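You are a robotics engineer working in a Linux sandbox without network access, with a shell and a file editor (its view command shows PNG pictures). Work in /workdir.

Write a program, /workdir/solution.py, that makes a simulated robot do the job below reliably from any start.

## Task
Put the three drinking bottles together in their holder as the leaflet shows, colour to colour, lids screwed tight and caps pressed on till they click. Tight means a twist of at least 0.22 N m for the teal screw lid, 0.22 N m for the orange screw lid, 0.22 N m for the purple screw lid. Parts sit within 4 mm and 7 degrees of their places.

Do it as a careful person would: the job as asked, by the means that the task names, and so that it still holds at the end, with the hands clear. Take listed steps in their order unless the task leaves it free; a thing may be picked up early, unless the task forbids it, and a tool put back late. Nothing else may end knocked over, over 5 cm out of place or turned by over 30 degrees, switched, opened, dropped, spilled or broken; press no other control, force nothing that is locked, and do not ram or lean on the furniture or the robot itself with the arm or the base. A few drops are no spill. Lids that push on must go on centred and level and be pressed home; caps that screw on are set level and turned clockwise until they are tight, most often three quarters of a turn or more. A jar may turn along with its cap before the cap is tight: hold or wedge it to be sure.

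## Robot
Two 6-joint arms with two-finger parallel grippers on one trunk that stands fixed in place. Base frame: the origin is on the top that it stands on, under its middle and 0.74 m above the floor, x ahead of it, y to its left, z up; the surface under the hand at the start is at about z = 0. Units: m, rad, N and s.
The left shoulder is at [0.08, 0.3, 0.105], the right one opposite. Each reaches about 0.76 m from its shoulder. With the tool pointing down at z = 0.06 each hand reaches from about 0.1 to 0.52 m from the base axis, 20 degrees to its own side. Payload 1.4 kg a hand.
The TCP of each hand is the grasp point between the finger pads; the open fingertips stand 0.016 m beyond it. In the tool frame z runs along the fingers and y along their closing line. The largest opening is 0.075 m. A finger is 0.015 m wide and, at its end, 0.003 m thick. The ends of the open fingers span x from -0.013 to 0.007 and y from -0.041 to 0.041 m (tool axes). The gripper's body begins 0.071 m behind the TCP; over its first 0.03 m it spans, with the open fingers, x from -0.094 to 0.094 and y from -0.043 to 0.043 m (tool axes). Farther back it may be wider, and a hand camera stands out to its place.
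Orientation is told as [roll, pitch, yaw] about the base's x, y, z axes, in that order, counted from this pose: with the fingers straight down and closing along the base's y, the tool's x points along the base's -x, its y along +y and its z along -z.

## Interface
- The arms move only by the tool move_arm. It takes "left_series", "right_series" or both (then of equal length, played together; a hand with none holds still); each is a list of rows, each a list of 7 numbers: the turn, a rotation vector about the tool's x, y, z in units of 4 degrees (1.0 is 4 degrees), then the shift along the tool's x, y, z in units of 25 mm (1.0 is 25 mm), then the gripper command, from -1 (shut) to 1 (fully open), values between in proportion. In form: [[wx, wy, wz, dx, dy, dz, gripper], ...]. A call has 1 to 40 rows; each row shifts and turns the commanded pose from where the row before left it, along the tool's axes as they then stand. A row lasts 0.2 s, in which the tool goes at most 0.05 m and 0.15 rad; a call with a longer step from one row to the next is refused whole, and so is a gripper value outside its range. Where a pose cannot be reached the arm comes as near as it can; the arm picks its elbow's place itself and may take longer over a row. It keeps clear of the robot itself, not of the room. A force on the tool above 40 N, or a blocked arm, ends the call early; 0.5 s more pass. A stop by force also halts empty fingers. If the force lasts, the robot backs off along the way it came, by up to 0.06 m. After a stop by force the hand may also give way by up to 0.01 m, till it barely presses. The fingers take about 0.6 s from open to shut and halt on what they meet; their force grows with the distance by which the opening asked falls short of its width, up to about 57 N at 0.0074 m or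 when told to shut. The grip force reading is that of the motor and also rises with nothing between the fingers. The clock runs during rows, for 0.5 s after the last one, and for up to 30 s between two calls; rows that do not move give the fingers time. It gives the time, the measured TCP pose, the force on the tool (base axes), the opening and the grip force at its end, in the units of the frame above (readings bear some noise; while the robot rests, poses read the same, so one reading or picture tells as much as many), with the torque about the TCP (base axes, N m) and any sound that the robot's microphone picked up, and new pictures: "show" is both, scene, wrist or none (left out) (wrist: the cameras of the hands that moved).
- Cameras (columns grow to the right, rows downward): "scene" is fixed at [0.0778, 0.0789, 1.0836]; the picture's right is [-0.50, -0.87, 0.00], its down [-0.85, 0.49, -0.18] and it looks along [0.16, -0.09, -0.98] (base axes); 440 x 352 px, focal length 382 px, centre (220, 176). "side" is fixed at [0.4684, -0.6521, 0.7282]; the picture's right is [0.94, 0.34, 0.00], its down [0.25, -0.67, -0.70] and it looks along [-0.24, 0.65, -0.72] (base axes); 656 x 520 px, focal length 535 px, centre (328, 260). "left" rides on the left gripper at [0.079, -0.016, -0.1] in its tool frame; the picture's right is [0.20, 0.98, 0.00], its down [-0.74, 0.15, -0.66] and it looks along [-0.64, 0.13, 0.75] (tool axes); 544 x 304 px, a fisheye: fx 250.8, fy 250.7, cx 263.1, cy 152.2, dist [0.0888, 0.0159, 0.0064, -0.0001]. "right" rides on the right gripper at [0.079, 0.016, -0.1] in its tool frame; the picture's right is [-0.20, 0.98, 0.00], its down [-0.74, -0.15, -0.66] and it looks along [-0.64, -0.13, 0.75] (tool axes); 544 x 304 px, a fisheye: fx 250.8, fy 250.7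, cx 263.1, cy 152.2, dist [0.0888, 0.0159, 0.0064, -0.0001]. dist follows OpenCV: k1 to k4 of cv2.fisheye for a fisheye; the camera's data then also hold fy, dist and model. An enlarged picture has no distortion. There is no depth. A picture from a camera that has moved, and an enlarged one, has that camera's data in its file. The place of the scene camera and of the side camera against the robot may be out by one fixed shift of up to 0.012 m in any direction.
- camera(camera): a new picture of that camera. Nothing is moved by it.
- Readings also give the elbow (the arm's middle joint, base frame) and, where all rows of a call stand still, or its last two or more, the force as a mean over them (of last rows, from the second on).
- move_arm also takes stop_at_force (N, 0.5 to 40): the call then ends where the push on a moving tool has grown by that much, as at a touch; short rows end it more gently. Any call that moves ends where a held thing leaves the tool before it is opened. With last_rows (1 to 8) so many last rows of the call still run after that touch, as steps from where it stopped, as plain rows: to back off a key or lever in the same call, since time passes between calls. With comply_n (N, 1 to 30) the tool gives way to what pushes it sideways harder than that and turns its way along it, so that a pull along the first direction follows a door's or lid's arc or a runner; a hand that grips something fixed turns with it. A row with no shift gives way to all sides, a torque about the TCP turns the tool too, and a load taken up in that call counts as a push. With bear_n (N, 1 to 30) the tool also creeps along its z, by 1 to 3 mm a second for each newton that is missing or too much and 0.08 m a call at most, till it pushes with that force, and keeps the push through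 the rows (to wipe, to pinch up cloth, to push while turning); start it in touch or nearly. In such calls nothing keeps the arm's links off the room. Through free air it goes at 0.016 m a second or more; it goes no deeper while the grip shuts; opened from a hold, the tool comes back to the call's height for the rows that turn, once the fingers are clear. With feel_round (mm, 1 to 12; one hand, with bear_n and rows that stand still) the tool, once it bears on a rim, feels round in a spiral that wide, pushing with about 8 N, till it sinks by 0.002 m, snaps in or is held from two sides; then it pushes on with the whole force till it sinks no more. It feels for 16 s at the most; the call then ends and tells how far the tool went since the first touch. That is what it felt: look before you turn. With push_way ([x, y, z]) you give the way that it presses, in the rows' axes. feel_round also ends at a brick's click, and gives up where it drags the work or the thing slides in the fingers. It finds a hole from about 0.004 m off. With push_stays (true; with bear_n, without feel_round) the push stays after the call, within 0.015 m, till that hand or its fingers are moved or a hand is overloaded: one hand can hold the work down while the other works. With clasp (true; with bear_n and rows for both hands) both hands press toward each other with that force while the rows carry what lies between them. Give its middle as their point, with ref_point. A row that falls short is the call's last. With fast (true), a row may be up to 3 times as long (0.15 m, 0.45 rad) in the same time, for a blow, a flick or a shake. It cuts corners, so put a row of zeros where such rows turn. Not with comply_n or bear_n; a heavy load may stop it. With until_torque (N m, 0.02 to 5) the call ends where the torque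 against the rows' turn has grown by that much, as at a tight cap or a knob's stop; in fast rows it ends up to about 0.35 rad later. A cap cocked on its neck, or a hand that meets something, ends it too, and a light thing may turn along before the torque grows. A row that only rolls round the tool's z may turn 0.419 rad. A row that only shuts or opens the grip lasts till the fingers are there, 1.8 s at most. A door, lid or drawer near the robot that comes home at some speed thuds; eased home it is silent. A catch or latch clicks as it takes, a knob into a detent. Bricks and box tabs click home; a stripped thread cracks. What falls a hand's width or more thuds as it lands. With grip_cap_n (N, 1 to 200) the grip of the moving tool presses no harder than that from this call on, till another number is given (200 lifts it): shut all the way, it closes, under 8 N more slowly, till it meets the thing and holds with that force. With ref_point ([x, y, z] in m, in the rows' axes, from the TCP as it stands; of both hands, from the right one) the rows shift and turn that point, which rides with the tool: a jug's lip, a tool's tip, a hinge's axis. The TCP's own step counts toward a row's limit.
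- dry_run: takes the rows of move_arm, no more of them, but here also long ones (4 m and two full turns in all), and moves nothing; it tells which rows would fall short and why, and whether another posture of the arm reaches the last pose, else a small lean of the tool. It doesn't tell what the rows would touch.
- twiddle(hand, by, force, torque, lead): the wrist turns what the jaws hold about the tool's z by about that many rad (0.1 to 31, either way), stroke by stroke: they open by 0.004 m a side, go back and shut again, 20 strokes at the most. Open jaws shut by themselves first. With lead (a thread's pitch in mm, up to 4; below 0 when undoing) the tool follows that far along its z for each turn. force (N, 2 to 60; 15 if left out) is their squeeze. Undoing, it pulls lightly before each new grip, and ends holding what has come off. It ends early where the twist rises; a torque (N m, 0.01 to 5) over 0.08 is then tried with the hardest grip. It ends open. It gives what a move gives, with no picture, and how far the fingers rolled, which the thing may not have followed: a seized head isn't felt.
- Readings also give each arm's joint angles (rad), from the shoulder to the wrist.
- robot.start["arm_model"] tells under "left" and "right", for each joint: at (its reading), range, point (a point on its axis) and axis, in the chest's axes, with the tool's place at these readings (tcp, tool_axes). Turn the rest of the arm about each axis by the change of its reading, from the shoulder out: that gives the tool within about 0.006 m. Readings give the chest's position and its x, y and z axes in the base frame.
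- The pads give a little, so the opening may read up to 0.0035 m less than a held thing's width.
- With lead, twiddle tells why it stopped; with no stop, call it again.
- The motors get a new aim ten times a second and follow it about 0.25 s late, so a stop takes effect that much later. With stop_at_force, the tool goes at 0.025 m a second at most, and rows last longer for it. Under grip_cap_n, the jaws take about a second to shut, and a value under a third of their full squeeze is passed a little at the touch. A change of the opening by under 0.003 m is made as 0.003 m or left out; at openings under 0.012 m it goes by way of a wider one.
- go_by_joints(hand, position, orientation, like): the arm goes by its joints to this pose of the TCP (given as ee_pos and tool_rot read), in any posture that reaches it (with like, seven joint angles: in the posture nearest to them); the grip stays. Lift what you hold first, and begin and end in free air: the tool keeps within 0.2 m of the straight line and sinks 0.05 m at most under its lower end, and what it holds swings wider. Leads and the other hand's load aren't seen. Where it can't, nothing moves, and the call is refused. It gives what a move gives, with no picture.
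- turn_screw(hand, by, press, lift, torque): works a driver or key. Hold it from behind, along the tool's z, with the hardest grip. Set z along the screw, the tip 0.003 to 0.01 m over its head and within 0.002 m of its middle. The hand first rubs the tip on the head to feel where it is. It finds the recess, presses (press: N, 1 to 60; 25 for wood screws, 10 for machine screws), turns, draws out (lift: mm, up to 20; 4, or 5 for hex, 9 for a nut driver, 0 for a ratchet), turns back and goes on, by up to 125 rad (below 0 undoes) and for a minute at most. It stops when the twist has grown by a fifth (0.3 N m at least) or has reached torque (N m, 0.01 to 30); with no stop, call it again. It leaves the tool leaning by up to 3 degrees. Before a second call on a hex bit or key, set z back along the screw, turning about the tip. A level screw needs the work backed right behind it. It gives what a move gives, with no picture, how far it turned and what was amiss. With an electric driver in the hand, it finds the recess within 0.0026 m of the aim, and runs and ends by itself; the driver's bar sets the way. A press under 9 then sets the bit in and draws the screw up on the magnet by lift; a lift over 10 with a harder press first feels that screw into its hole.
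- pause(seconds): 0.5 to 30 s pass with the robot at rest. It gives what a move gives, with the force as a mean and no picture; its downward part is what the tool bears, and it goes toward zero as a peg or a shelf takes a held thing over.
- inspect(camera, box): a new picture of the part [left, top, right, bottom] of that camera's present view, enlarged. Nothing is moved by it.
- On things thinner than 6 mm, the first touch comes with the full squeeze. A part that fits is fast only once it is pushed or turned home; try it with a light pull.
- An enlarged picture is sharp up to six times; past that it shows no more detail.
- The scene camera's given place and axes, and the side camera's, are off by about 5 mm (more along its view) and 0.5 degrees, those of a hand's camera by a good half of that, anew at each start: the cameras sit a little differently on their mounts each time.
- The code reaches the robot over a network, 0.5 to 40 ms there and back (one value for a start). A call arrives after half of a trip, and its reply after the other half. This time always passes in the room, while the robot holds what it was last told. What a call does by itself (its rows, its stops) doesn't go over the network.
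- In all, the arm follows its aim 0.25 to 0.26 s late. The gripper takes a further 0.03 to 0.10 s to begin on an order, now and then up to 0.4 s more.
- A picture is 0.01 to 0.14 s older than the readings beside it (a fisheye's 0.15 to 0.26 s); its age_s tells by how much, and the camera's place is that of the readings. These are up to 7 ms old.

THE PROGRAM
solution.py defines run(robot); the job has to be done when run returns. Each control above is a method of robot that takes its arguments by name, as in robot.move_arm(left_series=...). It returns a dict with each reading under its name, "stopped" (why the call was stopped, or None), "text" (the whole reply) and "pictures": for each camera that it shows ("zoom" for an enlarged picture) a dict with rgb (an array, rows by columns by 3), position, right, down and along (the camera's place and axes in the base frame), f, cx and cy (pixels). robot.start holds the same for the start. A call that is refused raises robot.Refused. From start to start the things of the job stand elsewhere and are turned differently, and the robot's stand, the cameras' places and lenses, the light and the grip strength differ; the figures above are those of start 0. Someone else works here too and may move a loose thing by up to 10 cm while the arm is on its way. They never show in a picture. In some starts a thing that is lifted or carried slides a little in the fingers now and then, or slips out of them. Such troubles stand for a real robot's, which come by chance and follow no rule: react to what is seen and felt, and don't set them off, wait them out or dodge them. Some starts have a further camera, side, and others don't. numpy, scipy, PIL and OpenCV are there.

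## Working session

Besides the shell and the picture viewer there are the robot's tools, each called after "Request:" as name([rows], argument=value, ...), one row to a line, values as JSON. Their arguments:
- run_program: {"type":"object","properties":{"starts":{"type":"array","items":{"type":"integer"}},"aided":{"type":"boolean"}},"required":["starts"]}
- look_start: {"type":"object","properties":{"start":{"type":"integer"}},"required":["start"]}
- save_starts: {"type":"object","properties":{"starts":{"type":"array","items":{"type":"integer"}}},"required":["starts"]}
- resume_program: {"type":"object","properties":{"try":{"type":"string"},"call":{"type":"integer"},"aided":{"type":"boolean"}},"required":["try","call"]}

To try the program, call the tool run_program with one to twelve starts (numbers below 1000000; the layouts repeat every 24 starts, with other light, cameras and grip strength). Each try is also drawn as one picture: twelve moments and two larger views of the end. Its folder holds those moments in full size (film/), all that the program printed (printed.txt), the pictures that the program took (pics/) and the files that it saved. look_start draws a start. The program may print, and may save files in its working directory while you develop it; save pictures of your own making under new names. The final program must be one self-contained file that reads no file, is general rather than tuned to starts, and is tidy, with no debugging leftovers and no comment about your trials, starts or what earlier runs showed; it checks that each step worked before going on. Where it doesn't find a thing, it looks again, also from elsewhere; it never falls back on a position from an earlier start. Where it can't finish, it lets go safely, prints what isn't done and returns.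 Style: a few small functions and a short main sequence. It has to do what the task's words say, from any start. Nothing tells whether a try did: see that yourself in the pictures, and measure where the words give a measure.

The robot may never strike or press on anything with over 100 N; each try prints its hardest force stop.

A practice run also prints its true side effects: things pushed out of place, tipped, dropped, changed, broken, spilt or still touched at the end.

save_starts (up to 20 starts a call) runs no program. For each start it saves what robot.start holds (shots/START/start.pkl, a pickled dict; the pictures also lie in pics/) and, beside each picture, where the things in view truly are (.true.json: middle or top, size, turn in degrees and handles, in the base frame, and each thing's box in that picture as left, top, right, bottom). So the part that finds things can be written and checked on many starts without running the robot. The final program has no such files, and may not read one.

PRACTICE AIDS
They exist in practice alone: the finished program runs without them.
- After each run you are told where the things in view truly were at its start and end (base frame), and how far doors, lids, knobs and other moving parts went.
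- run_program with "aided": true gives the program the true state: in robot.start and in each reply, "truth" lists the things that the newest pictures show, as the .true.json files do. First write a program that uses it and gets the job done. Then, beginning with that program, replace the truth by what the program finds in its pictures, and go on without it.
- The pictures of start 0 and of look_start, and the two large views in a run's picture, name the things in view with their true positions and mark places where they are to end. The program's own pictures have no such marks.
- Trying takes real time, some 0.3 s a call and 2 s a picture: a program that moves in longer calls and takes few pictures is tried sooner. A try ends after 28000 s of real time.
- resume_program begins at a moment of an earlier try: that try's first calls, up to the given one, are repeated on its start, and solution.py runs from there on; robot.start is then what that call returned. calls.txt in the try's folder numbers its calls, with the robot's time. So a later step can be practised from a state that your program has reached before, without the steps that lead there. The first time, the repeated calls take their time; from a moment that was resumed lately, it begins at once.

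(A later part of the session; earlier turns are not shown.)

```bash
cd /workdir; cat src/p4*.py
```

```text
# ---------------------------------------------------------------------------------------------- seeing

PAINTS = {"teal": ((160, 0.25, 0.04), (200, 1, 9)), "orange": ((5, 0.5, 0.06), (31, 1, 9)),
          "purple": ((250, 0.22, 0.04), (300, 1, 9)), "wood": ((20, 0.18, 0.2), (45, 0.6, 9)),
          "white": ((0, 0, 0.45), (360, 0.25, 9)), "dark": ((0, 0, 0), (360, 0.6, 0.6))}


def contrast(a, b):
    """Product of two colour differences, in which hue counts more than brightness."""
    grey_a, grey_b = a.mean(-1), b.mean(-1)
    return 3 * (a * b).sum(-1) - 8 * grey_a * grey_b


class View:
    """A picture, the camera frame that took it, and the arms as they stood."""

    def __init__(self, world, picture, camera, offset):
        self.world, self.camera, self.offset = world, camera, offset
        self.rgb, self.lens = picture["rgb"], picture.get("dist")
        self.focal = np.array([picture["f"], picture.get("fy", picture["f"])])
        self.centre = np.array([picture["cx"], picture["cy"]]) - 0.5
        self.size = np.array(self.rgb.shape[1::-1])
        self.image = cv2.GaussianBlur(self.rgb.astype(np.float32), (0, 0), 0.7)
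        self.refresh()

    def refresh(self):
        self.pose = self.camera.pose() @ self.offset
        self.eye, self.inverse = self.pose[:3, 3], inv(self.pose)
        balls = np.vstack([np.c_[arm.balls(arm.q, arm.width)] for arm in self.world.arms] + [POSTS])
        self.balls = balls[norm(balls[:, :3] - self.eye, axis=1) > 0.055]
        self.doubt = self.camera.jacobian() @ self.world.belief.P @ self.camera.jacobian().T

    def own_covariance(self, T):
        """The camera's share in the doubt about where a thing at pose T will show."""
        return adjoint(inv(T)) @ self.doubt @ adjoint(inv(T)).T

    def pixels(self, points):
        ahead = carry(self.inverse, points)
        if self.lens is None:
            return ahead[..., :2] / np.maximum(ahead[..., 2:], MM) * self.focal + self.centre
        off = angle_between(ahead, Z)[..., None]
        return unit(ahead[..., :2]) * off * np.polyval([*self.lens[::-1], 1], off ** 2) * self.focal + self.centre

    def pixel_size(self, point):
        return norm(point - self.eye) / self.focal[0]

    def shows(self, points, but=None):
        """Which points lie in the picture with nothing known in front of them."""
        pixels = self.pixels(points)
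        seen = np.all((pixels > 3) & (pixels < self.size - 4), axis=1)
        seen[seen] = in_batches(lambda some: in_sight(self.world, self.eye, some, self.balls, but), points[seen], 3000)
        return seen

    def outline(self, thing, T, spacing):
        """The thing's edges at pose T: their points, pixels, normals and groups, and which of them show."""
        points, directions, groups = thing.shape.edges(carry(inv(T), self.eye[None])[0], spacing)
        pixels = self.pixels(carry(T, points))
        along = unit(self.pixels(carry(T, points + directions * 1e-4)) - pixels)
        return points, pixels, along[:, ::-1] * [1, -1], groups, self.shows(carry(T, points), thing)

    def marks(self, thing, T):
        """For each of the thing's paints, the pixels at which it should show."""
        eye = carry(inv(T), self.eye[None])[0]
        for paint, marks in thing.shape.marks.items():
            marks = carry(T, marks[~thing.shape.hides(marks, eye)])
            marks = marks[self.shows(marks, thing)]
            if len(marks) > 3:
                yield paint or thing.paint, self.pixels(marks)

    def sample(self, layer, pixels):
        at = pixels.astype(np.float32).reshape(len(pixels), -1, 2)
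        values = cv2.remap(layer, at[..., 0], at[..., 1], cv2.INTER_LINEAR, borderMode=cv2.BORDER_REPLICATE)
        return values.reshape(pixels.shape[:-1] + layer.shape[2:])

    def paints(self):
        _, saturation, value = cv2.split(cv2.cvtColor(self.image[::4, ::4].copy(), cv2.COLOR_RGB2HSV))
        pale = saturation <= max(0.4, np.percentile(saturation, 20))
        white = np.median(self.image[::4, ::4][pale & (value >= np.percentile(value[pale], 75))], 0)
        hsv = cv2.cvtColor(self.image / (white + 1), cv2.COLOR_RGB2HSV)
        return {name: cv2.inRange(hsv, *limits) for name, limits in PAINTS.items()}

    def grain(self):
        """Edge strength, and its direction as cosine and sine of the doubled angle."""
        dx, dy = (cv2.Sobel(self.image, -1, *order) / (4 * self.image.mean(-1, keepdims=True) + 100)
                  for order in ((1, 0), (0, 1)))
        xx, xy, yy = contrast(dx, dx), contrast(dx, dy), contrast(dy, dy)
        return np.array([xx + yy, xx - yy, 2 * xy]) / (xx + yy + 0.012)

    def nearest_edges(self, pixels, normals, sigma):
        """For each pixel, how far along its normal the likeliest edge lies, and how clear that is."""
        offsets = np.arange(-int(2 * sigma) - 2, int(2 * sigma) + 2.1, 0.5)
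        line = pixels[:, None] + normals[:, None] * offsets[:, None]
        colours = sum(self.sample(self.image, line + k * normals[:, None, ::-1] * [1, -1]) for k in (-1, 0, 1)) / 3
        change, offsets = colours[:, 4:] - colours[:, :-4], offsets[2:-2]
        slope = np.sqrt(np.maximum(contrast(change, change), 1e-6))
        relative = slope / ((colours[:, 4:] + colours[:, :-4]).mean(-1) / 2 + 25)
        clear = relative ** 2 / (relative ** 2 + 0.07 ** 2) * np.sqrt(slope / slope.max(1, keepdims=True))
        before, here, after = slope[:, :-2], slope[:, 1:-1], slope[:, 2:]
        clear, offsets = clear[:, 1:-1] * (here >= before) * (here > after), offsets[1:-1]
        best = np.arange(len(pixels)), (clear * np.exp(-0.5 * (offsets / sigma) ** 2)).argmax(1)
        vertex = 0.25 * (before - after)[best] / np.minimum((before + after - 2 * here)[best], -1e-6)
        return offsets[best[1]] + np.clip(vertex, -0.5, 0.5), clear[best]


def in_sight(world, eye, points, balls, but=None):
    """Which points neither the arms, the shelf nor a known thing hide from the eye."""
    things = [thing for thing in world.obstacles() if thing is not but]
    bounds = np.vstack([*((*thing.middle(), thing.shape.reach) for thing in things), balls + [0, 0, 0, 1.5 * MM]])
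    along = unit(points - eye) @ (bounds[:, :3] - eye).T
    passes = ((bounds[:, :3] - eye) ** 2).sum(1) - along ** 2 < bounds[:, 3] ** 2
    seen = ~(passes & (along > 0) & (along < norm(points - eye, axis=1)[:, None]))[:, len(things):].any(1)
    if eye[2] > world.shelf[2]:
        seen &= np.cross(world.shelf - eye, points - eye)[:, 1] > 0
    for thing, near in zip(things, passes.T):
        near = near & seen
        if near.any():
            T = inv(thing.pose())
            seen[near] = ~thing.shape.hides(carry(T, points[near]), carry(T, eye[None])[0])
    return seen


class Fit:
    """A thing's outline fitted to a picture, starting near a pose whose covariance is given."""

    def __init__(self, view, thing, start, covariance, step):
        self.thing, self.start, self.step, self.quality, self.surprise = thing, start, step, 0, np.inf
        size = view.pixel_size(carry(start, thing.shape.middle[None])[0])
        finest = max(1, 0.3 * MM / size)
        prior = inv(covariance + np.diag(spread(0.2, 0.2) ** 2))
        for sigma in finest * np.array([4, 3, 2.2, 1.6, 1.2, 1, 1]):
            self.pose = stepped(start, self.step)
            spacing = max(3 * size, thing.shape.reach / 60, MM)
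            points, pixels, normals, groups, seen = view.outline(thing, self.pose, spacing)
            self.share = seen.mean()
            if seen.sum() < 20:
                return
            points, pixels, normals, groups = points[seen], pixels[seen], normals[seen], groups[seen]
            moved = view.pixels(carry(self.pose, points + 1e-5 * np.eye(3)[:, None])) - pixels
            J = (moved * normals).sum(-1).T * 1e5
            J = np.c_[J, np.cross(points, J)]
            gaps, clear = view.nearest_edges(pixels, normals, sigma)
            gaps, members = gaps + J @ self.step, groups[:, None] == np.unique(groups)
            for k in range(4):
                weights = clear / (1 + ((gaps - J @ self.step) / (sigma * (0.7 if k else 2))) ** 2) ** 2
                weights /= (0.7 * sigma) ** 2
                shared = (J * weights[:, None]).T @ members
                bias = shared / (weights @ members + (0.3 * finest) ** -2)
                self.information = (J * weights[:, None]).T @ J - bias @ shared.T
                self.pull = J.T @ (weights * gaps) - bias @ ((weights * gaps) @ members)
                self.step = solve(self.information + prior, self.pull)
        self.pose, self.surprise = stepped(start, self.step), np.sqrt(self.step @ prior @ self.step)
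        self.edges = np.mean(clear * np.exp(-0.5 * ((gaps - J @ self.step) / finest) ** 2))
        self.painted = min((view.sample(view.paints[paint], marks).mean() / 255
                            for paint, marks in view.marks(thing, self.pose)), default=0.6)
        self.quality = self.edges * min(1, 0.3 + self.painted) * len(gaps) / (len(gaps) + 5)
        if thing.kind == "basket":
            self.quality = self.edges * len(gaps) / (len(gaps) + 5) * slotted(view, thing, self.pose)


def slotted(view, basket, T):
    """A factor for a basket's fit: over 1 if the 18 slots show in its wall, under 1 if they do not."""
    eye = carry(inv(T), view.eye[None])[0]
    height, angle = grid((0.025, 0.031, 0.045, 0.051), np.arange(-55, 56, 2.5) * DEG + np.arctan2(eye[1], eye[0])).T
    wall = 0.0203 * radial(angle) + height[:, None] * Z
    seen = ~basket.shape.hides(wall, eye) & view.shows(carry(T, wall), basket)
    if seen.mean() < 0.25:
        return 0.85
    before, here, after = (np.log(view.sample(view.image, view.pixels(carry(T @ spin(Z, turn), wall[seen]))).mean(1) + 10)
                           for turn in (-10 * DEG, 0, 10 * DEG))
    ripple = np.clip(here - (before + after) / 2, -0.3, 0.3)
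    return 0.5 + abs(np.mean(ripple * np.exp(18j * angle[seen]))) / np.sqrt(np.mean(ripple ** 2) / 2 + 0.012 ** 2)


def slide_over(view, thing, start, covariance, layers):
    """Slide the thing's outline over the picture; for its best places, the score, the step there and the pixel."""
    middle = thing.shape.middle
    size = view.pixel_size(carry(start, middle[None])[0])
    _, pixels, normals, _, seen = view.outline(thing, start, max(3 * size, thing.shape.reach / 14))
    if seen.sum() < 10:
        return []
    centre, *nudged = view.pixels(carry(stepped(start, np.vstack([np.zeros(6), 1e-5 * np.eye(6)])), middle[None]))
    H = (np.vstack(nudged) - centre).T * 1e5
    scatter = H @ covariance @ H.T + 4 * np.eye(2)
    stride = max(1, int(0.8 * MM / size))
    span = np.minimum(3 * np.sqrt(np.diag(scatter)) / stride, 90).astype(int)
    x, y = normals[seen].T / np.sqrt(seen.sum() + 0.3 * (~seen).sum())
    probes = [("cosine", pixels[seen], x * x - y * y), ("sine", pixels[seen], 2 * x * y)]
    probes += [(paint, marks, np.full(len(marks), 0.3 / len(marks) / len(thing.shape.marks)))
               for paint, marks in view.marks(thing, start)]
    score, window = np.zeros(2 * span[::-1] + 1, np.float32), (2 * span + 1).tolist()
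    for name, places, weights in probes:
        layer = layers(name, stride)
        for place, weight in zip(((places + 0.5) / stride - 0.5).tolist(), weights.tolist()):
            cv2.scaleAdd(cv2.getRectSubPix(layer, window, place), weight, score, score)
    shifts = grid(*(np.arange(-n, n + 1) * stride for n in span))
    score = score.T - 0.004 * (shifts @ inv(scatter) * shifts).sum(1).reshape(window)
    peaks = np.flatnonzero((score == cv2.dilate(score, np.ones((5, 5), np.uint8))) & (score > 0.2))
    return [(score.flat[k], covariance @ H.T @ solve(scatter, shifts[k]), pixels[seen].mean(0) + shifts[k])
            for k in peaks[np.argsort(-score.flat[peaks])[:4]]]


def best_fits(view, thing, starts, count, elsewhere=0, unexplained=1):
    """Fits from the starts (poses with their covariances) that match best and, while none is good, some elsewhere."""
    @functools.cache
    def layers(name, stride):
        grain = {"cosine": view.grain[1], "sine": view.grain[2]}
        layer = grain[name] * stride ** 0.5 if name in grain else view.paints[name] / np.float32(255)
        layer = cv2.resize(layer * unexplained, None, fx=1 / stride, fy=1 / stride, interpolation=cv2.INTER_AREA)
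        return cv2.GaussianBlur(layer, (0, 0), 1.2)

    slid = sorted(((*peak, rank, start) for start in starts
                   for rank, peak in enumerate(slide_over(view, thing, *start, layers))), key=lambda s: -s[0])
    best = [(step, spot, start) for _, step, spot, rank, start in slid if rank == 0][:count]
    fits, spots = [Fit(view, thing, *start, step) for step, _, start in best], [spot for _, spot, _ in best]
    for _, step, spot, _, start in slid:
        apart = cdist([spot], spots).min() > max(3, 2 * MM / view.pixel_size(thing.middle()))
        if apart and len(fits) < len(best) + elsewhere and max(fit.quality for fit in fits) < 0.55:
            fits.append(Fit(view, thing, *start, step))
            spots.append(spot)
    return fits


def learn(view, thing, fit):
    """Update the belief by a fit; a poor one counts for less, and so does a distance told from few pixels."""
    slack = spread(0.15, 0.25) * (1 + 400 * max(0, 0.56 - fit.quality) ** 2)
    sight = carry(inv(fit.pose), view.eye[None])[0] - thing.shape.middle
    depth = np.r_[sight, 0, 0, 0] * view.pixel_size(thing.middle()) / thing.shape.reach
    soften = inv(np.eye(6) + fit.information @ (np.diag(slack ** 2) + np.outer(depth, depth)))
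    pull = fit.pull + fit.information @ (step_between(thing.pose(), fit.pose) - fit.step)
    view.world.belief.update(thing.jacobian_against(view.camera), soften @ fit.information, soften @ pull)
    view.refresh()


def refit(view, thing, share):
    """The best fit near where a thing is believed to be, and not on another of its kind.

    It is also tried leaning, nearer and farther.
    """
    start, middle, H = thing.pose(), thing.shape.middle, thing.jacobian_against(view.camera)
    covariance, sight = H @ view.world.belief.P @ H.T, carry(inv(start), view.eye[None])[0] - middle
    nearer = np.r_[sight, np.cross(middle, sight)] / (sight @ sight) * thing.shape.reach / (1.2 * MM)
    ways = [covariance @ h / np.sqrt(h @ covariance @ h) for h in (nearer, *np.eye(6)[3:5] / (3 * DEG))
            if h @ covariance @ h > 1]
    steps = [np.zeros(6)] + [way * size for way in ways for size in (-2, -1, 1, 2)]
    fits = best_fits(view, thing, [(stepped(start, step), covariance) for step in steps], 1 + len(ways), 5)
    twins = [other.middle() for other in view.world.obstacles() if other.kind == thing.kind and other is not thing]
    fits = [fit for fit in fits if fit.surprise < 6 and fit.share > 0.6 * share
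            and all(norm(carry(fit.pose, middle[None]) - twin) > 0.03 for twin in twins)]
    return max(fits, key=lambda fit: fit.quality - 0.025 * fit.surprise, default=None)


def track(view, thing, least=0.35, jolts=(0,)):
    """Fit a known thing, weigh the trust in it and let the belief learn from it.

    Returns the fit's quality: 0 if the thing is not where it should be, None if too little of it is in sight to tell.
    While the fit is not good, jolts of these sizes are supposed; one is kept if it makes the fit clearly better.
    """
    belief, size = view.world.belief, view.pixel_size(thing.middle())
    share = view.outline(thing, thing.pose(), thing.shape.reach / 10)[-1].mean()
    if share < (0.07 if thing.kind == "holder" else 0.15) or size > min(thing.shape.radius / 4, 2.5 * MM):
        return None
    best, quality, kept = None, 0, belief.P.copy()
    for jolt in jolts:
        if quality < 0.66:
            thing.jolt(jolt)
            fit = refit(view, thing, share)
            if fit and fit.quality > max(quality + 0.07, 0.54 * (jolt > 0)):
                best, quality, kept = fit, fit.quality, belief.P.copy()
    belief.P, evidence = kept, quality - (0.52 if thing.kind == "basket" else 0.45)
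    thing.fit = best
    detail = 1 if evidence > 0 else min(1, thing.shape.radius / size / 20)
    thing.trust = min(thing.trust + evidence * detail * min(1, 1.5 * share), 0.45)
    if quality < least:
        return 0 if share > 0.4 else None
    learn(view, thing, best)
    return quality


def resting_poses(thing, spot):
    """Poses in which the thing may rest round a spot; after a mishap it may also lean or stand on its head."""
    shape = thing.shape
    if thing.kind == "holder":
        turn, aside = grid(np.arange(-28, 29, 4) * DEG, (-0.07, 0, 0.07)).T
        return pose([*spot, 0]) @ spin(Z, turn) @ slide(Y, aside)
    leans = {"bottle": (0, 90), "basket": (0, 90), "lid": (0, 18), "cap": (0, 18)}.get(thing.kind, (0,))
    if thing.mishaps:
        leans = (0, 76, 90, 104) if thing.kind == "straw" else (0, 20, 42, 66, 90, 115, 140, 162, 180)
    count = 48 if thing.kind == "straw" else 20
    turn, lean = np.array([(turn, lean) for lean in np.array(leans) * DEG
                           for turn in around(max(1, round(count * np.sin(lean))))]).T
    middle = pose([*spot, 0]) @ slide(Z, resting_height(shape, np.cos(lean)))
    return middle @ spin(Z, turn) @ spin(Y, lean) @ pose(-shape.middle)


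def resting_height(shape, upright):
    """Height of the middle of a round part at rest, half a board over the table; upright is its axis' z."""
    lowest = np.multiply.outer(np.sqrt(1 - np.minimum(upright ** 2, 1)), shape.corners[:, 0]) \
        - np.multiply.outer(upright, shape.corners[:, 1] - shape.height / 2)
    return 4 * MM + lowest.max(-1)


def unexplained_part(view):
    """A mask of the pixels that neither the arms nor a known thing cover."""
    mask = np.ones(view.size[::-1], np.uint8)
    for thing in view.world.things:
        if thing.found and thing.paint != "dark" and isinstance(thing.shape, Turned):
            pixels = view.pixels(thing.hull())
            hull = cv2.convexHull(np.clip(pixels, -3000, 3000).astype(np.int32))
            cv2.polylines(cv2.fillConvexPoly(mask, hull, 0), [hull], True, 0, 3 + int(8 * MM / view.pixel_size(thing.middle())))
    for *centre, radius in view.balls[carry(view.inverse, view.balls[:, :3])[:, 2] > 0.05]:
        size = (radius + 0.012 * norm(centre - view.eye)) / view.pixel_size(centre)
        cv2.circle(mask, np.clip(view.pixels(np.array([centre]))[0], -3000, 3000).astype(int), int(size), 0, -1)
    return mask.astype(np.float32)


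def likely_spots(view, thing, unexplained, count):
    """Places on the table where unexplained edges and the thing's colour come together."""
    low, high = view.world.table
    xs, ys = (np.arange(a, b, 5 * MM) for a, b in zip(low, high))
    paint = cv2.dilate(view.paints[thing.paint], np.ones((5, 5), np.uint8)) / np.float32(255)
    busy = cv2.GaussianBlur(paint * (view.grain[0] + 0.3 * bool(thing.colour)) * unexplained, (0, 0), 2)
    heights = {"bottle": (0.03, 0.06), "basket": (0.03, 0.06)}.get(thing.kind, (0.03,))
    if thing.kind == "straw":
        heights = (0.01,) if thing.shape is SHAPES["straw"] else (0.06, 0.08, 0.1, 0.12, 0.14)
    cells = grid(xs, ys, heights)
    heat = view.sample(busy, view.pixels(cells).reshape(len(xs), -1, 2)).ravel()
    heat[heat > 0.05] *= view.shows(cells[heat > 0.05])
    heat, cells = heat.reshape(-1, len(heights)).mean(1), grid(xs, ys)
    width = min(thing.shape.reach, 1.5 * thing.shape.radius) / 0.01
    heat = cv2.GaussianBlur(heat.reshape(len(xs), -1), (0, 0), width, borderType=cv2.BORDER_CONSTANT)
    peaks = np.flatnonzero((heat == cv2.dilate(heat, np.ones((7, 7), np.uint8))) & (heat > 0.03))
    return cells[peaks[np.argsort(-heat.ravel()[peaks])][:count]]


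def resting_covariance(thing, T):
    """How far a thing at rest may be from one of its resting poses, in its own axes."""
    wander = min(7 + thing.shape.reach * 100, 20)
    upright = T[2, 2] > 0.97 and thing.shape.middle[2] > 0.02
    lean = 1.5 if upright or thing.kind == "straw" and abs(T[2, 2]) < 0.1 else 6
    sigma = spread([wander, wander, 0.3], [0.2, 0.2, 3]) if thing.kind == "holder" else spread([wander, wander, 4], lean)
    A = adjoint(inv(T) @ pose(carry(T, thing.shape.middle[None])[0]))
    return A * sigma ** 2 @ A.T


def fits_at_rest(view, thing, poses, count, unexplained):
    starts = [(T, resting_covariance(thing, T) + view.own_covariance(T)) for T in poses]
    return best_fits(view, thing, starts, count, unexplained=unexplained)


def search(view, things):
    """Look for missing things in a picture; where several would fit one place, the best fit takes it."""
    if all(thing.found for thing in things):
        return
    unexplained, fits = unexplained_part(view), []
    missing = sorted((thing for thing in things if not thing.found), key=lambda thing: thing.mishaps)
    for thing in {(thing.name, thing.shape): thing for thing in missing}.values():
        for spot in likely_spots(view, thing, unexplained, 14 if thing.kind in ("basket", "straw", "cup") else 4):
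            found = fits_at_rest(view, thing, resting_poses(thing, spot), 8 if thing.mishaps else 3, unexplained)
            ends_swapped = [fit.pose @ slide(Z, 2 * thing.shape.middle[2]) @ DOWN for fit in found
                            if fit.quality > 0.35 and abs(fit.pose[2, 2]) < (0.97 if thing.mishaps else 0.5)]
            fits += found + fits_at_rest(view, thing, ends_swapped, 3, unexplained)
    view.fits = fits
    for fit in sorted((f for f in fits if f.quality > 0.35 and f.share > 0.35), key=likelihood, reverse=True):
        thing = next((t for t in things if (t.name, t.shape) == (fit.thing.name, fit.thing.shape) and not t.found), None)
        T = set_down(fit, view.eye)
        if thing and has_room(view, thing, T, unexplained):
            thing.reset(T, spread(0, 0))
            view.world.belief.P[thing.slot, thing.slot] = resting_covariance(thing, T)
            thing.trust, thing.looks = 0, 0
            thing.found = bool(track(view, thing, least=0.57 if thing.kind == "basket" else 0.5))
            thing.trust = min(thing.trust, 0.1 if thing.mishaps else 1)
            unexplained = unexplained_part(view)


def likelihood(fit):
    """A fit is likelier the better it matches and the more of it shows; things seldom come to rest leaning."""
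    return fit.quality * fit.share ** 0.3 * (1 - 0.15 * np.sin(2 * angle_between(fit.pose[:3, 2], Z)) ** 2)


def set_down(fit, eye):
    """The fitted pose, slid along the line of sight till the thing rests on the table or a board."""
    middle, start = (carry(T, fit.thing.shape.middle[None])[0] for T in (fit.pose, fit.start))
    rest = resting_height(fit.thing.shape, fit.pose[2, 2]) if isinstance(fit.thing.shape, Turned) else start[2]
    return pose((middle - eye) * (rest - middle[2]) / (middle - eye)[2]) @ fit.pose


def has_room(view, thing, T, unexplained):
    """Whether a thing at T keeps out of the known ones, and out of their part of the picture."""
    _, pixels, _, _, seen = view.outline(thing, T, thing.shape.reach / 10)
    middle = carry(T, thing.shape.middle[None])
    apart = np.all(cdist(middle, POSTS[:, :3]) > POSTS[:, 3] + 0.7 * thing.shape.radius) and all(
        other.shape.bulk(carry(inv(other.pose()), middle)) > 0.4 * thing.shape.radius
        for other in view.world.obstacles() if not other.rides_on(thing) and {other.kind, thing.kind} != {"basket", "cup"})
    return apart and seen.mean() > 0.35 and view.sample(unexplained, pixels[seen]).mean() > 0.5
```

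```bash
cd /workdir; cat src/p5*.py dev/stress.py dev/full.py dev/harness.py tools/build.sh
```

```text
# ---------------------------------------------------------------------------------------------- planning

PATH_MARGIN = 0.018


def gap_to_balls(centres, radii, balls, margin):
    points = centres.reshape(-1, 3)
    gap, near = np.ones(len(points)), cdist(points, balls[::4, :3]).min(1) < 0.22
    gap[near] = (cdist(points[near], balls[:, :3]) - balls[:, 3] - margin).min(1)
    return (gap.reshape(centres.shape[:-1]) - radii).min(-1)


def self_clearance(world, arm, q, centres, radii):
    """The gap that an arm's balls leave to the margins within which the robot refuses to near itself."""
    other, hand, sizes = world.other(arm), centres[..., 10:, :], radii[10:]
    folded = norm(hand[..., None, :] - centres[..., None, :3, :], axis=-1) - sizes[:, None] - radii[:3]
    wrist_out = ((arm.frames(q)[5][..., :3, 3] - arm.foot) * radial(q[..., 0])).sum(-1)
    return np.min([gap_to_balls(centres, radii, POLE, 0.028 + 0.08 * POLE[:, 2]),
                   gap_to_balls(centres, radii, np.c_[other.balls(other.q, other.width)][::2], 0.038),
                   gap_to_balls(hand, sizes, ROUND_FEET, 0), folded.min((-2, -1)) - 0.006, wrist_out - 0.025], 0)


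def clearance(world, arm, q, width, load=None, skip=(), sunk=None):
    """For each row of joint angles, the least gap between the arm with its load and all else.

    At a grasp the hand may come closer to the floor, and the fingertips may reach under it by sunk.
    """
    centres, radii = arm.balls(q, width, load)
    points = centres.reshape(-1, 3)
    gap = (world.walls - points[:, :2]).min(1)
    for thing in world.obstacles():
        if thing not in skip and not thing.rides_on(arm):
            near = np.flatnonzero(cdist(points, [thing.middle()])[:, 0] < thing.shape.reach + 0.07)
            gap[near] = np.minimum(gap[near], thing.shape.distance(carry(inv(thing.pose()), points[near])))
    above, own = centres[..., 2] - radii - world.floor, self_clearance(world, arm, q, centres, radii)
    if sunk is not None:
        above = np.where(radii < 8 * MM, 4 * (above + sunk), 2 * above)
    return np.min([(gap.reshape(above.shape) - radii).min(-1), above[..., 5:].min(-1), np.maximum(own, own / 3)], 0)


def find_path(world, arm, goal):
    """The shortest free way in joint space, through a net of raised, folded and random postures."""
    ends, random = np.array([arm.q, goal]), world.random
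    gaps = functools.partial(clearance, world, arm, width=arm.width, load=arm.carried())
    end_gaps, end_places = gaps(ends), arm.tool_at(ends)[:, :3, 3]

    def free(q):
        wanted = (end_gaps - 2 * MM + 0.2 * cdist(arm.tool_at(q)[:, :3, 3], end_places)).min(1)
        return gaps(q) >= np.minimum(wanted, PATH_MARGIN)

    @functools.cache
    def clear(a, b):
        return free(arm.sweep(points[a], points[b], 0.012)).all()

    rise = np.linspace(0, 1, 40)[1:, None]
    raised = ends[:, None] - 0.7 * rise ** 0.7 * np.eye(6)[1] + 0.45 * rise * random.normal(size=(2, 39, 6))
    between = ends[0] + random.random((60, 1)) * (ends[1] - ends[0])
    folded = between + random.random((60, 1)) * (arm.parked - between) * [0, 1, 1, 1, 1, 1]
    points = np.clip(np.vstack([*raised, folded, between + 0.6 * random.normal(size=(60, 6))]), LOWEST, HIGHEST)
    points = np.vstack([ends, points[free(points)]])
    lengths = cdist(points, points) + 0.15
    for _ in range(400):
        costs, onward = dijkstra(lengths, indices=1, return_predecessors=True)
        if np.isinf(costs[0]):
            break
        route = [0]
        while route[-1] != 1:
            route.append(onward[route[-1]])
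        legs = list(zip(route, route[1:]))
        blocked = next((leg for leg in legs if not clear(*leg)), None)
        if not blocked:
            return np.vstack([arm.sweep(points[a], points[b], 0.04) for a, b in legs])
        lengths[blocked] = lengths[blocked[::-1]] = np.inf
        lengths[list(blocked)] += 0.05
    raise Trouble(f"no free way for the {arm.name} arm")


def travel(world, arm, goal):
    stopped = norm(goal - arm.q) > 0.03 and arm.follow(find_path(world, arm, goal), rest=2)
    if stopped:
        raise Trouble(f"the {arm.name} arm did not get there: {stopped}")
MAX_TROUBLES = 14
DROP = {}
_pick = pick
def pick(world, arm, part, grip):
    _pick(world, arm, part, grip)
    DROP['count', part.kind] = n = DROP.get(('count', part.kind), -1) + 1
    if DROP['plan'].get(part.kind) == n: DROP['armed'] = arm
def run(robot):
    rng = np.random.default_rng(int(robot.start['pictures']['scene']['rgb'].sum()) % 100000)
    DROP['plan'] = {k: int(rng.integers(3)) for k in rng.permutation(list(SEATS))[:3]}
    real = robot.move_arm
    class Wrap:
        start, Refused = robot.start, robot.Refused
        def __getattr__(s, n): return getattr(robot, n)
        def move_arm(s, **k):
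            arm = DROP.get('armed'); rows = arm and k.get(arm.name + '_series')
            if not rows or len(rows) < 6 or not arm.load: return real(**k)
            DROP['armed'] = None
            at = int(rng.integers(0, len(rows) - 4)); rows = rows[:at + 3]
            for r in rows[at:]: r[6] = min(1, 2 * (arm.width + 0.012) / WIDE - 1)
            note('INJECT', arm.load.name, at)
            real(**{arm.name + '_series': rows + [[0] * 6 + [rows[-1][6]]] * 2})
            return dict(real(**{arm.name + '_series': [[0] * 6 + [-1]]}), stopped='the held thing left the tool (injected)')
    rec = start_dev(Wrap())
    note('drops', DROP['plan'])
    try:
        world = World(rec)
        locate_cameras(world)
        unfold(world)
        assemble(world)
    finally:
        end_dev()
def run(robot):
    robot = start_dev(robot)
    try:
        world = World(robot)
        locate_cameras(world)
        unfold(world)
        assemble(world)
    finally:
        end_dev()


# ---- development harness
import sys, pickle, io, time, os
sys.path[:0] = ['/workdir/dev', '/workdir/tools']
from base import Rec
from dbg import short, overlay
np.set_printoptions(precision=4, suppress=True, linewidth=200)
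LOG = open('notes.txt', 'a')
ROBOT = None
def note(*a):
    if a[0] == 'TROUBLE':
        ROBOT.troubles = getattr(ROBOT, 'troubles', 0) + 1 if 'troubles' in ROBOT.__dict__ else 1
        if ROBOT.troubles > MAX_TROUBLES: print(*a, file=LOG, flush=True); raise SystemError('too many troubles')
    print(f'[{len(ROBOT.log) - 1 + ROBOT.base}]', *a, file=LOG, flush=True)
class _P(pickle.Pickler):
    def persistent_id(s, o):
        if o is ROBOT: return ('robot', 0)
        if isinstance(o, type) and globals().get(o.__name__) is o and o.__module__ == __name__: return ('cls', o.__name__)
        if isinstance(o, Shape): return ('shape', [k for k, v in SHAPES.items() if v is o][0])
        if isinstance(o, Fit): return ('none', 0)
class _U(pickle.Unpickler):
    def persistent_load(s, p): return {'robot': lambda: ROBOT, 'cls': lambda: globals()[p[1]], 'shape': lambda: SHAPES.get(p[1], SHAPES['next job']), 'none': lambda: None}[p[0]]()
def checkpoint(world, tag, *extra):
    n = len(ROBOT.log) - 1 + ROBOT.base
    _P(open(f'ck_{tag}.pkl', 'wb')).dump((n, ROBOT.start, world, extra)); note('checkpoint', tag)
def restore(path):
    n, start, world, extra = _U(open(path, 'rb')).load(); ROBOT.base = n; ROBOT.start = start
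    for a in world.arms: a.aim = getattr(a, 'aim', a.reading)
    return (world, *extra)
_follow_things = World.follow_things
os.makedirs('ov', exist_ok=True)
def _ft(self, view, first=()):
    for t in self.things: t.fit = None
    r = _follow_things(self, view, first)
    cam = 'scene' if view.camera is self.scene else 'hand'
    note('  see', cam, ' '.join(f"{short(t)}{'' if r.get(t) else '!'}:{t.fit.quality * 100:.0f}" if t.fit else f'{short(t)}:{"hid" if r.get(t) is None else "none"}' for t in self.things if t.fit or t in first))
    cv2.imwrite(f'ov/{len(ROBOT.log) - 1 + ROBOT.base:04d}.jpg', overlay(view, 1))
    return r
World.follow_things = _ft
_take_in = World.take_in
def _ti(self, view):
    before = {t for t in self.things if t.found}
    _take_in(self, view)
    after = {t for t in self.things if t.found}
    if before != after:
        note('  found', *[f'{short(t)}{t.middle().round(3)}z{t.pose()[2, 2]:.2f}' for t in after - before], 'lost', *map(short, before - after), 'missing', *[short(t) for t in self.needed if not t.found])
        cv2.imwrite(f'ov/{len(ROBOT.log) - 1 + ROBOT.base:04d}.jpg', overlay(view, 1))
World.take_in = _ti
_follow = Arm.follow
def _fo(self, path, rest=1, **o):
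    r = _follow(self, path, rest, **o)
    if len(path) or r or 'sound' in self.reply['text']:
        path = path if len(path) else [self.q]
        e = step_between(self.frames(path[-1])[-1], self.reading); R = self.reading[:3, :3]
        note('  move', self.name, len(path), 'err', (R @ e[:3] / MM).round(1), (R @ e[3:] / DEG).round(1), 'F', self.reply[self.name + '_wrist_force'], 'T', self.reply[self.name + '_torque'], 'w', self.width, 'push' if o.get('push') is not None else '', [l[:110] for l in self.reply['text'].split('\n') if not l.startswith(('clock', 'left', 'right', 'chest', 'stops so'))] or '')
    return r
Arm.follow = _fo
def start_dev(robot):
    global ROBOT
    ROBOT = Rec(robot); ROBOT.base = 0
    return ROBOT
def end_dev():
    slim = [(n, k, {a: b for a, b in r.items() if a != 'pictures'} if i and not KEEP else r, dt) for i, (n, k, r, dt) in enumerate(ROBOT.log)]
    pickle.dump(slim, open('log.pkl', 'wb'))
KEEP = False
MAX_TROUBLES = 8

def truth_of(*names):
    for n, k, r, _ in ROBOT.log[::-1]:
        if 'truth' in r and r.get('pictures'):
            return [(t['name'], t['centre'], t['yaw'], t['tilt']) for t in r['truth'] if any(x in t['name'] for x in names)]
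#!/bin/bash
cd /workdir; cat src/p[1-9]*.py dev/harness.py "$@" > solution.py; python -m py_compile solution.py
```

```bash
cd /workdir; cat src/p6*.py src/p7*.py
```

```text
# ---------------------------------------------------------------------------------------------- the world

BOARD, OVER_ALL = 0.008, 0.17
SURE, LOST = 0.28, -0.05


class World:
    """The robot and all that is known of the table."""

    def __init__(self, robot):
        self.robot, self.belief, self.random = robot, Belief(), np.random.default_rng(0)
        self.arms = [Arm(self.belief, robot, name) for name in ("left", "right")]
        self.scene = Frame(self.belief, frame_of(robot.start["pictures"]["scene"]), spread(8, 0.5))
        self.holder, self.fixtures = Thing(self.belief, "holder"), []
        self.parts = {kind: [Thing(self.belief, kind, None if kind in ("basket", "straw") else colour)
                             for colour in COLOURS] for kind in SEATS}
        self.places, before = {}, [None] * len(COLOURS)
        for kind, seat in SEATS.items():
            seats = self.parts.get(seat.on, [self.holder] * len(COLOURS))
            self.places[kind] = before = [Place(kind, *each) for each in zip(COLOURS, seats, before)]
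        self.needed = [self.holder, *itertools.chain(*self.parts.values())]
        self.things = self.needed + [Thing(self.belief, "cup") for _ in COLOURS]
        self.table = np.array([[-0.04, -0.7], [0.72, 0.85]])
        self.floor, self.walls, self.shelf = OVER_ALL, np.array([0.5, 0.5]), np.array([1, 0, 2])

    def other(self, arm):
        return self.arms[arm is self.arms[0]]

    def obstacles(self):
        return [thing for thing in self.things if thing.found] + self.fixtures

    def overview(self):
        """The scene camera's picture, put together from nine enlarged ones."""
        first = self.robot.start["pictures"]["scene"]
        height, width = first["rgb"].shape[:2]
        tiles = [[self.robot.inspect(camera="scene", box=[j * width / 3, i * height / 3, (j + 1) * width / 3,
                                                          (i + 1) * height / 3])["pictures"]["zoom"]["rgb"]
                  for j in range(3)] for i in range(3)]
        rgb = np.vstack([np.hstack([cv2.resize(tile, (width, height)) for tile in row]) for row in tiles])
        return View(self, {"rgb": rgb, **{k: 3 * first[k] for k in ("f", "cx", "cy")}}, self.scene, pose())

    def wide_view(self, arm):
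        picture = self.robot.camera(camera=arm.name)["pictures"][arm.name]
        return View(self, picture, arm.camera, inv(arm.reading @ arm.mount) @ frame_of(picture))

    def close_view(self, arm, points):
        """A picture enlarged round some points, from a hand's camera or, with no arm, from the scene camera."""
        name, camera = (arm.name, arm.camera) if arm else ("scene", self.scene)
        whole = View(self, self.robot.start["pictures"][name], camera, pose())
        pixels = np.clip(whole.pixels(points), 0, whole.size)
        half = np.clip(np.ptp(pixels, axis=0).max() / 2 + 15, 45, 150) * np.ones(2) if arm else whole.size / 12
        middle = np.clip((pixels.max(0) + pixels.min(0)) / 2, half, whole.size - half)
        picture = self.robot.inspect(camera=name, box=np.r_[middle - half, middle + half].tolist())["pictures"]["zoom"]
        return View(self, picture, camera, inv(arm.reading @ arm.mount) @ frame_of(picture) if arm else pose())

    def follow_things(self, view, first=()):
        """Track the known things in a picture, and return how well each of them shows."""
        rest = sorted((t for t in self.things if t not in first), key=lambda t: t.paint in ("white", "dark"))
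        return {t: track(view, t, jolts=(0, 3, 7) if t in first else (0,)) for t in [*first, *rest] if t.found}

    def drop_doubtful(self):
        for thing in self.things:
            thing.found = thing.found and (thing.trust > LOST or thing.parent is not None)

    def take_in(self, view):
        """Track the known things in a picture and search it for the missing ones."""
        self.follow_things(view)
        self.drop_doubtful()
        if not all(thing.found for thing in self.needed):
            search(view, [self.holder])
            self.mark_out()
            for paint in (*COLOURS, "white", "dark"):
                search(view, [thing for thing in self.things if thing.paint == paint])

    def look_closely(self, arm, thing):
        """How well a thing shows in a close view from a hand's camera or, with no arm, from the scene camera."""
        return self.follow_things(self.close_view(arm, thing.hull()), [thing]).get(thing)

    def look_at(self, arm, things, points):
        """How well things show in close views: to the hand's camera or, out of its sight, to the scene camera."""
        near = self.follow_things(self.close_view(arm, points), things)
        far = self.follow_things(self.close_view(None, points), [t for t in things if not near.get(t)])
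        return {t: (far if near.get(t) is None else near).get(t) or 0 for t in things}

    def look_round(self, arm, part):
        """Search the hand's whole picture for a part that is not where it was; its old place stays in doubt."""
        before, part.found = part.local, part.parent is not None
        self.take_in(self.wide_view(arm))
        if part.parent or not part.found:
            part.local, part.found = before, True
            part.doubt()

    def lose(self, part):
        """Forget where a part is; it may have fallen, lie in any way and have nudged others."""
        part.attach(None)
        part.found, part.mishaps = False, part.mishaps + 1
        self.jolt_loose(5)

    def jolt_loose(self, size):
        for thing in self.things:
            if not thing.parent:
                thing.jolt(min(size, 1) if thing.kind == "sleeve" else size)

    def mark_out(self):
        """The workplace is laid out round the holder: the table, the walls, the shelf's edge and the fixtures."""
        if self.holder.found and not self.fixtures:
            x, y, _ = self.holder.middle()
            self.table = np.array([[-0.04, y - 0.57], [x + 0.38, y + 0.6]])
            self.walls, self.shelf = np.array([x + 0.39, y + 0.6]), np.array([x + 0.155, 0, 0.81])
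            for kind, T in (("leaflet", pose([x + 0.284, y, 0.126]) @ spin(Y, -59.6 * DEG)),
                            ("next bench", pose([x + 0.05, y - 0.76, 0])),
                            ("next job", pose([x + 0.01, y - 0.83, 0]))):
                self.fixtures.append(Thing(self.belief, kind))
                self.fixtures[-1].local = T


def locate_cameras(world):
    """Find where each hand's camera sits on its mount, by the outline of the open fingers."""
    fingers = Thing(world.belief, "fingers")
    for arm in world.arms:
        fingers.reset(pose(), spread(0.2, 0.1), arm.tool)
        view = View(world, world.robot.start["pictures"][arm.name], arm.camera, pose())
        view.balls = POSTS
        track(view, fingers, least=0.5)


def park(world, *arms):
    for arm in arms:
        travel(world, arm, arm.parked)


def move_to_see(world, points, weights):
    """Bring the camera of either hand to where it sees most of these weighted points; returns that arm."""
    choices = []
    for arm in world.arms:
        q = world.random.uniform([-1.9, -0.8, 0.6, 0, -1.1, -1.6], [1.9, 1.3, 2.7, 1.45, 1.1, 1.6], (2500, 6))
        eyes = arm.tool_at(q) @ arm.mount
        q, eyes = (a[(eyes[:, 2, 2] < -0.35) & (eyes[:, 2, 3] > OVER_ALL + 0.04)] for a in (q, eyes))
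        x, y, z = np.moveaxis(carry(inv(eyes), points), -1, 0)
        distance = np.sqrt(x * x + y * y + z * z)
        steep = eyes[:, 2, 3, None] / distance
        worth = weights * (np.abs(x) < 0.8 * z) * (np.abs(y + 0.25 * z) < 0.27 * z) \
            * np.exp(-((distance - 0.3) / 0.25) ** 2 - ((steep - 0.75) / 0.25) ** 2)
        best = np.argsort(-worth.sum(1))[:40]
        other = world.other(arm)
        balls = np.vstack([POSTS, np.c_[other.balls(other.parked, WIDE)]])
        for k in best[clearance(world, arm, q[best], arm.width, arm.carried()) > 0.02][:12]:
            seen = in_sight(world, eyes[k, :3, 3], points, balls)
            choices.append((worth[k] @ seen * (1 - 0.04 * norm(q[k] - arm.q)), arm, q[k]))
    for _, arm, q in sorted(choices, key=lambda choice: -choice[0]):
        with contextlib.suppress(Trouble):
            park(world, world.other(arm))
            travel(world, arm, q)
            return arm
    raise Trouble("no place to look from")


def move_to_face(world, thing):
    return move_to_see(world, thing.middle()[None] + thing.shape.reach * Z, 1)


def examine(world, thing):
    """Look closely at a thing from above and, if doubt remains, with a hand's camera. Search if it does not show."""
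    thing.looks += 1
    far = world.look_closely(None, thing)
    if far and thing.trust >= SURE and not thing.mishaps:
        return
    arm = move_to_face(world, thing)
    near = world.look_closely(arm, thing)
    world.drop_doubtful()
    if thing.mishaps and near == 0:
        thing.found = False
        world.take_in(world.wide_view(arm))
    if not thing.found or not (far or near):
        park(world, *world.arms)
        world.take_in(world.overview())


def survey(world):
    """Look, from above and then with the hands' cameras, until the place of every part is sure."""
    park(world, *world.arms)
    world.jolt_loose(1)
    world.floor, view = OVER_ALL, world.overview()
    world.take_in(view)
    world.bare = bare_table(view)
    cells = grid(*(np.arange(a, b, 0.02) for a, b in zip(*world.table)), [0.03])
    unseen = 1 - 0.8 * view.shows(cells)
    for look in range(30):
        for thing in world.needed:
            thing.mishaps += look == 15 and not thing.found
        doubtful = [t for t in world.needed if t.found and t.trust < SURE and t.looks < 3 and not t.parent]
        if doubtful:
            examine(world, min(doubtful, key=lambda t: t.trust))
        elif not all(thing.found for thing in world.needed):
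            view = world.wide_view(move_to_see(world, cells, unseen))
            world.take_in(view)
            unseen *= 1 - 0.8 * view.shows(cells) * (norm(cells - view.eye, axis=1) < 0.55)
        else:
            break
    park(world, *world.arms)
    world.floor = BOARD


def bare_table(view):
    """Points on the table, each with the radius within which the picture shows no board or other thing."""
    xs, ys = (np.arange(a, b, 0.01) for a, b in zip(*view.world.table))
    cells = grid(xs, ys, [0])
    plain = view.shows(cells) & (view.sample(view.paints["white"], view.pixels(cells)) > 250)
    room = cv2.distanceTransform(np.pad(plain.reshape(len(xs), -1), 1).astype(np.uint8), cv2.DIST_L2, 5)
    return cells, 0.01 * room[1:-1, 1:-1].ravel()


# ---------------------------------------------------------------------------------------------- grasps

# For each part: the heights on its axis at which it may be held, best first; how far short of the axis
# the TCP may stay; and its least and most width there.
Hold = collections.namedtuple("Hold", "heights short least most")
HOLDS = {"bottle": Hold((0.078, 0.06, 0.04, 0.018, 0.107), (0, 0.007), 0.047, 0.058),
         "basket": Hold((0.066, 0.04), (0, 0.007), 0.0406, 0.0476),
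         "lid": Hold((0.021, 0.028, 0.012), (0, 0.007), 0.057, 0.057),
         "straw": Hold((0.145, 0.137, 0.105, 0.06), (0, 0.007, 0.0115), 0.008, 0.014),
         "cap": Hold((0.023, 0.029, 0.013), (0, 0.007), 0.039, 0.039)}
SPINS = spin(Z, around(48))
STAND_OFF, LIFT = 0.06, 0.06
CAP_PUSH, LID_PUSH = 16, 34


def opening_for(part):
    return HOLDS[part.kind].most + 0.014


def grips_on(arm, part):
    """Poses of the tool in the part's axes, with the fingers across it, and how much each is disliked."""
    hold = HOLDS[part.kind]
    rank, tilt, short = grid(range(len(hold.heights)), np.arange(-180, 180, 10) * DEG, hold.short).T
    grips = slide(Z, np.take(hold.heights, rank.astype(int))) @ spin(Y, np.pi - tilt) @ slide(Z, -short)
    hand = arm.links[-1][1]
    free = (part.shape.distance(carry(grips, hand[:, :3])) - hand[:, 3]).min(1) > 8 * MM
    return grips[free], (((tilt - 30 * DEG) / (60 * DEG)) ** 2 / 2 + 0.3 * rank ** 1.5 + 90 * short)[free]


def hold_costs(world, arm, part, T, grips, rise, force=0):
    """For each spin of the part at pose T and each grip, the cost of holding it there and above; inf if that fails."""
    tool = (T @ SPINS)[:, None] @ grips
    q = arm.joints_for(np.array([tool, tool @ slide(Z, -STAND_OFF), slide(Z, rise / 2) @ tool, slide(Z, rise) @ tool]))
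    room, costs = slack(q).min(0), np.full(tool.shape[:2], np.inf)
    floor = np.clip(T[2, 3] + T[2, :3] @ part.shape.middle - resting_height(part.shape, T[2, 2]) + BOARD / 2, 0, BOARD)
    tips = tool[..., 2, 3] + 0.016 * tool[..., 2, 2] - np.abs(tool[..., 2, 1]) * opening_for(part) / 2
    able = (room > 0.03) & (tips > floor) & (tool[..., 2, 2] < 0.2)
    if able.any():
        gaps = functools.partial(clearance, world, arm, skip=[part], sunk=BOARD - floor)
        gap = in_batches(lambda some: gaps(some, opening_for(part)).min(1), q[:, able].swapaxes(0, 1), 40)
        shut = in_batches(lambda some: gaps(some, HOLDS[part.kind].least), q[0, able], 160)
        cramped = 4 * np.maximum(0, 1 - gap / 0.015) ** 2 + np.maximum(0, 3 - gap / MM) + (tips[able] < BOARD + 3 * MM)
        bent = np.abs(q[0, able, 4:]) @ [0.25, 0.1] + np.maximum(0, 1 - room[able] / 0.15) ** 2
        give = arm.give(q[0, able], force)
        costs[able] = np.where((np.minimum(gap, shut) > -2 * MM) & (give < 1), cramped + bent + give ** 2, np.inf)
    return costs


def seat_costs(world, part, place, arm, grips):
    """The same at a part's place, where the hand's camera or else the scene camera should see it go in."""
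    seat, foot, eye = SEATS[part.kind], inv(grips @ arm.mount)[:, :3, 3], world.scene.pose()[:3, 3]
    costs = hold_costs(world, arm, part, place.pose(seat.leave), grips, seat.clear + 0.03 - seat.leave,
                       CAP_PUSH * (part.kind == "cap"))
    end_on = norm((grips @ arm.mount)[:, :2, 3], axis=1) < part.shape.radius + 0.012
    blind = end_on | (np.abs(np.arctan2(foot[:, 1], foot[:, 2])) > 0.55 + part.shape.radius / norm(foot, axis=1))
    costs, blind = costs + 1.5 * end_on, blind & np.isfinite(costs)
    if blind.any():
        centres, radii = arm.balls(arm.joints_for(((place.pose(seat.fit) @ SPINS)[:, None] @ grips)[blind]), 0.02)
        rays = unit(carry(place.pose(seat.fit), 0.02 * radial(around(8))) - eye)
        beside = norm(centres - eye, axis=-1, keepdims=True) ** 2 - ((centres - eye) @ rays.T) ** 2
        costs[blind] += 3 * (beside < (radii[:, None] + 5 * MM) ** 2).any(1).mean(1)
    return costs


def table_costs(world, part, T, arm, grips):
    return hold_costs(world, arm, part, T, grips, LIFT)


Take = collections.namedtuple("Take", "cost arm grip")


def cheapest(choices, default=(np.inf, None, None)):
    return min(choices, key=lambda choice: choice[0], default=default)


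def ways_to_take(world, part, T, asides=(0,)):
    """The costs and grips with which either arm can take a part from a pose; mishaps shuffle them.

    As long as all of them are cramped, the next shift of the hand along the fingers' closing line is tried.
    """
    ways = []
    for aside in asides:
        for arm in world.arms:
            grips, dislike = grips_on(arm, part)
            grips = grips @ slide(Y, aside)
            costs = table_costs(world, part, T, arm, grips)
            costs += dislike + 2 * bool(aside) + min(part.mishaps, 3) * world.random.random(costs.shape[1:])
            able = np.isfinite(costs.min(0))
            if able.any():
                ways.append(Take(costs.min(0)[able], arm, (SPINS[costs.argmin(0)] @ grips)[able]))
        if any(way.cost.min() < 4 for way in ways):
            break
    return ways


def best_take(ways, end_costs):
    """The cheapest of these ways, given what an arm's grips cost at the other end."""
    totals = [way.cost + end_costs(way.arm, way.grip).min(0) for way in ways]
    return Take(*cheapest((total.min(), way.arm, way.grip[total.argmin()]) for way, total in zip(ways, totals)))


def stopovers(world, part):
    """Poses on the bare table in which a part may be put down, each with the fear that it rolls away."""
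    (cells, room), random = world.bare, np.random.default_rng(part.mishaps)
    near = (cells[:, 0] > 0.1) & (cells[:, 0] < 0.5) & (np.abs(cells[:, 1]) < 0.5) & (room > 0.025)
    for cell in random.permutation(cells[near])[:400]:
        lean = random.choice({"basket": (0, 86), "straw": (90,)}.get(part.kind, (0, 90))) * DEG
        T = pose(cell + (resting_height(part.shape, np.cos(lean)) - BOARD / 2) * Z) \
            @ spin(Z, random.uniform(0, 2 * np.pi)) @ spin(Y, lean) @ pose(-part.shape.middle)
        hull = carry(T, part.shape.hull()[:, :3])
        beneath = cdist(carry(T, np.outer((0, 0.5, 1), Z * part.shape.height))[:, :2], cells[:, :2]).argmin(1)
        if room[beneath].min() > 0.02 and all(t.shape.bulk(carry(inv(t.pose()), hull)).min() > 0.02
                                              for t in world.obstacles() if t is not part):
            yield T, (lean > 0) * (8 if part.kind in ("lid", "cap") else 2)


def plan_stopover(world, part, ways, place):
    """A stopover from which a part can go on to its place, if it has one: the cost, the first take and the pose."""
    best, tried = (np.inf, None, None), 0
    for T, fear in stopovers(world, part):
        take = best_take(ways, functools.partial(table_costs, world, part, T))
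        cost = take.cost + fear
        if place and cost + 1 < best[0]:
            cost += best_take(ways_to_take(world, part, T), functools.partial(seat_costs, world, part, place)).cost
            best = cheapest([best, (cost, take, T)])
        elif not place:
            best = cheapest([best, (cost, take, T)])
        tried += 1 + 4 * np.isfinite(best[0])
        if tried > 150:
            break
    return best


def plan_stroke(world, lid):
    """The arm, and the tool's poses in the bottle's axes, for the best clockwise stroke on a lid."""
    grips = slide(Z, SEATS["lid"].height + 0.026) @ spin(Y, np.pi - np.arange(0, 41, 5) * DEG)
    best = (0, None, None)
    for arm in world.arms:
        worth = np.maximum(1 - hold_costs(world, arm, lid, lid.parent.pose(), grips, 0, LID_PUSH) / 2.5, -100)
        runs = np.cumsum([np.roll(worth, k, 0) for k in range(26)], 0)
        length, first, grip = np.unravel_index(runs.argmax(), runs.shape)
        if length >= 3 and runs.max() > best[0]:
            best = runs.max(), arm, SPINS[first - np.arange(length + 1)] @ grips[grip]
    if best[1] is None:
        raise Trouble(f"no room to turn the {lid.name}")
    return best[1:]
```

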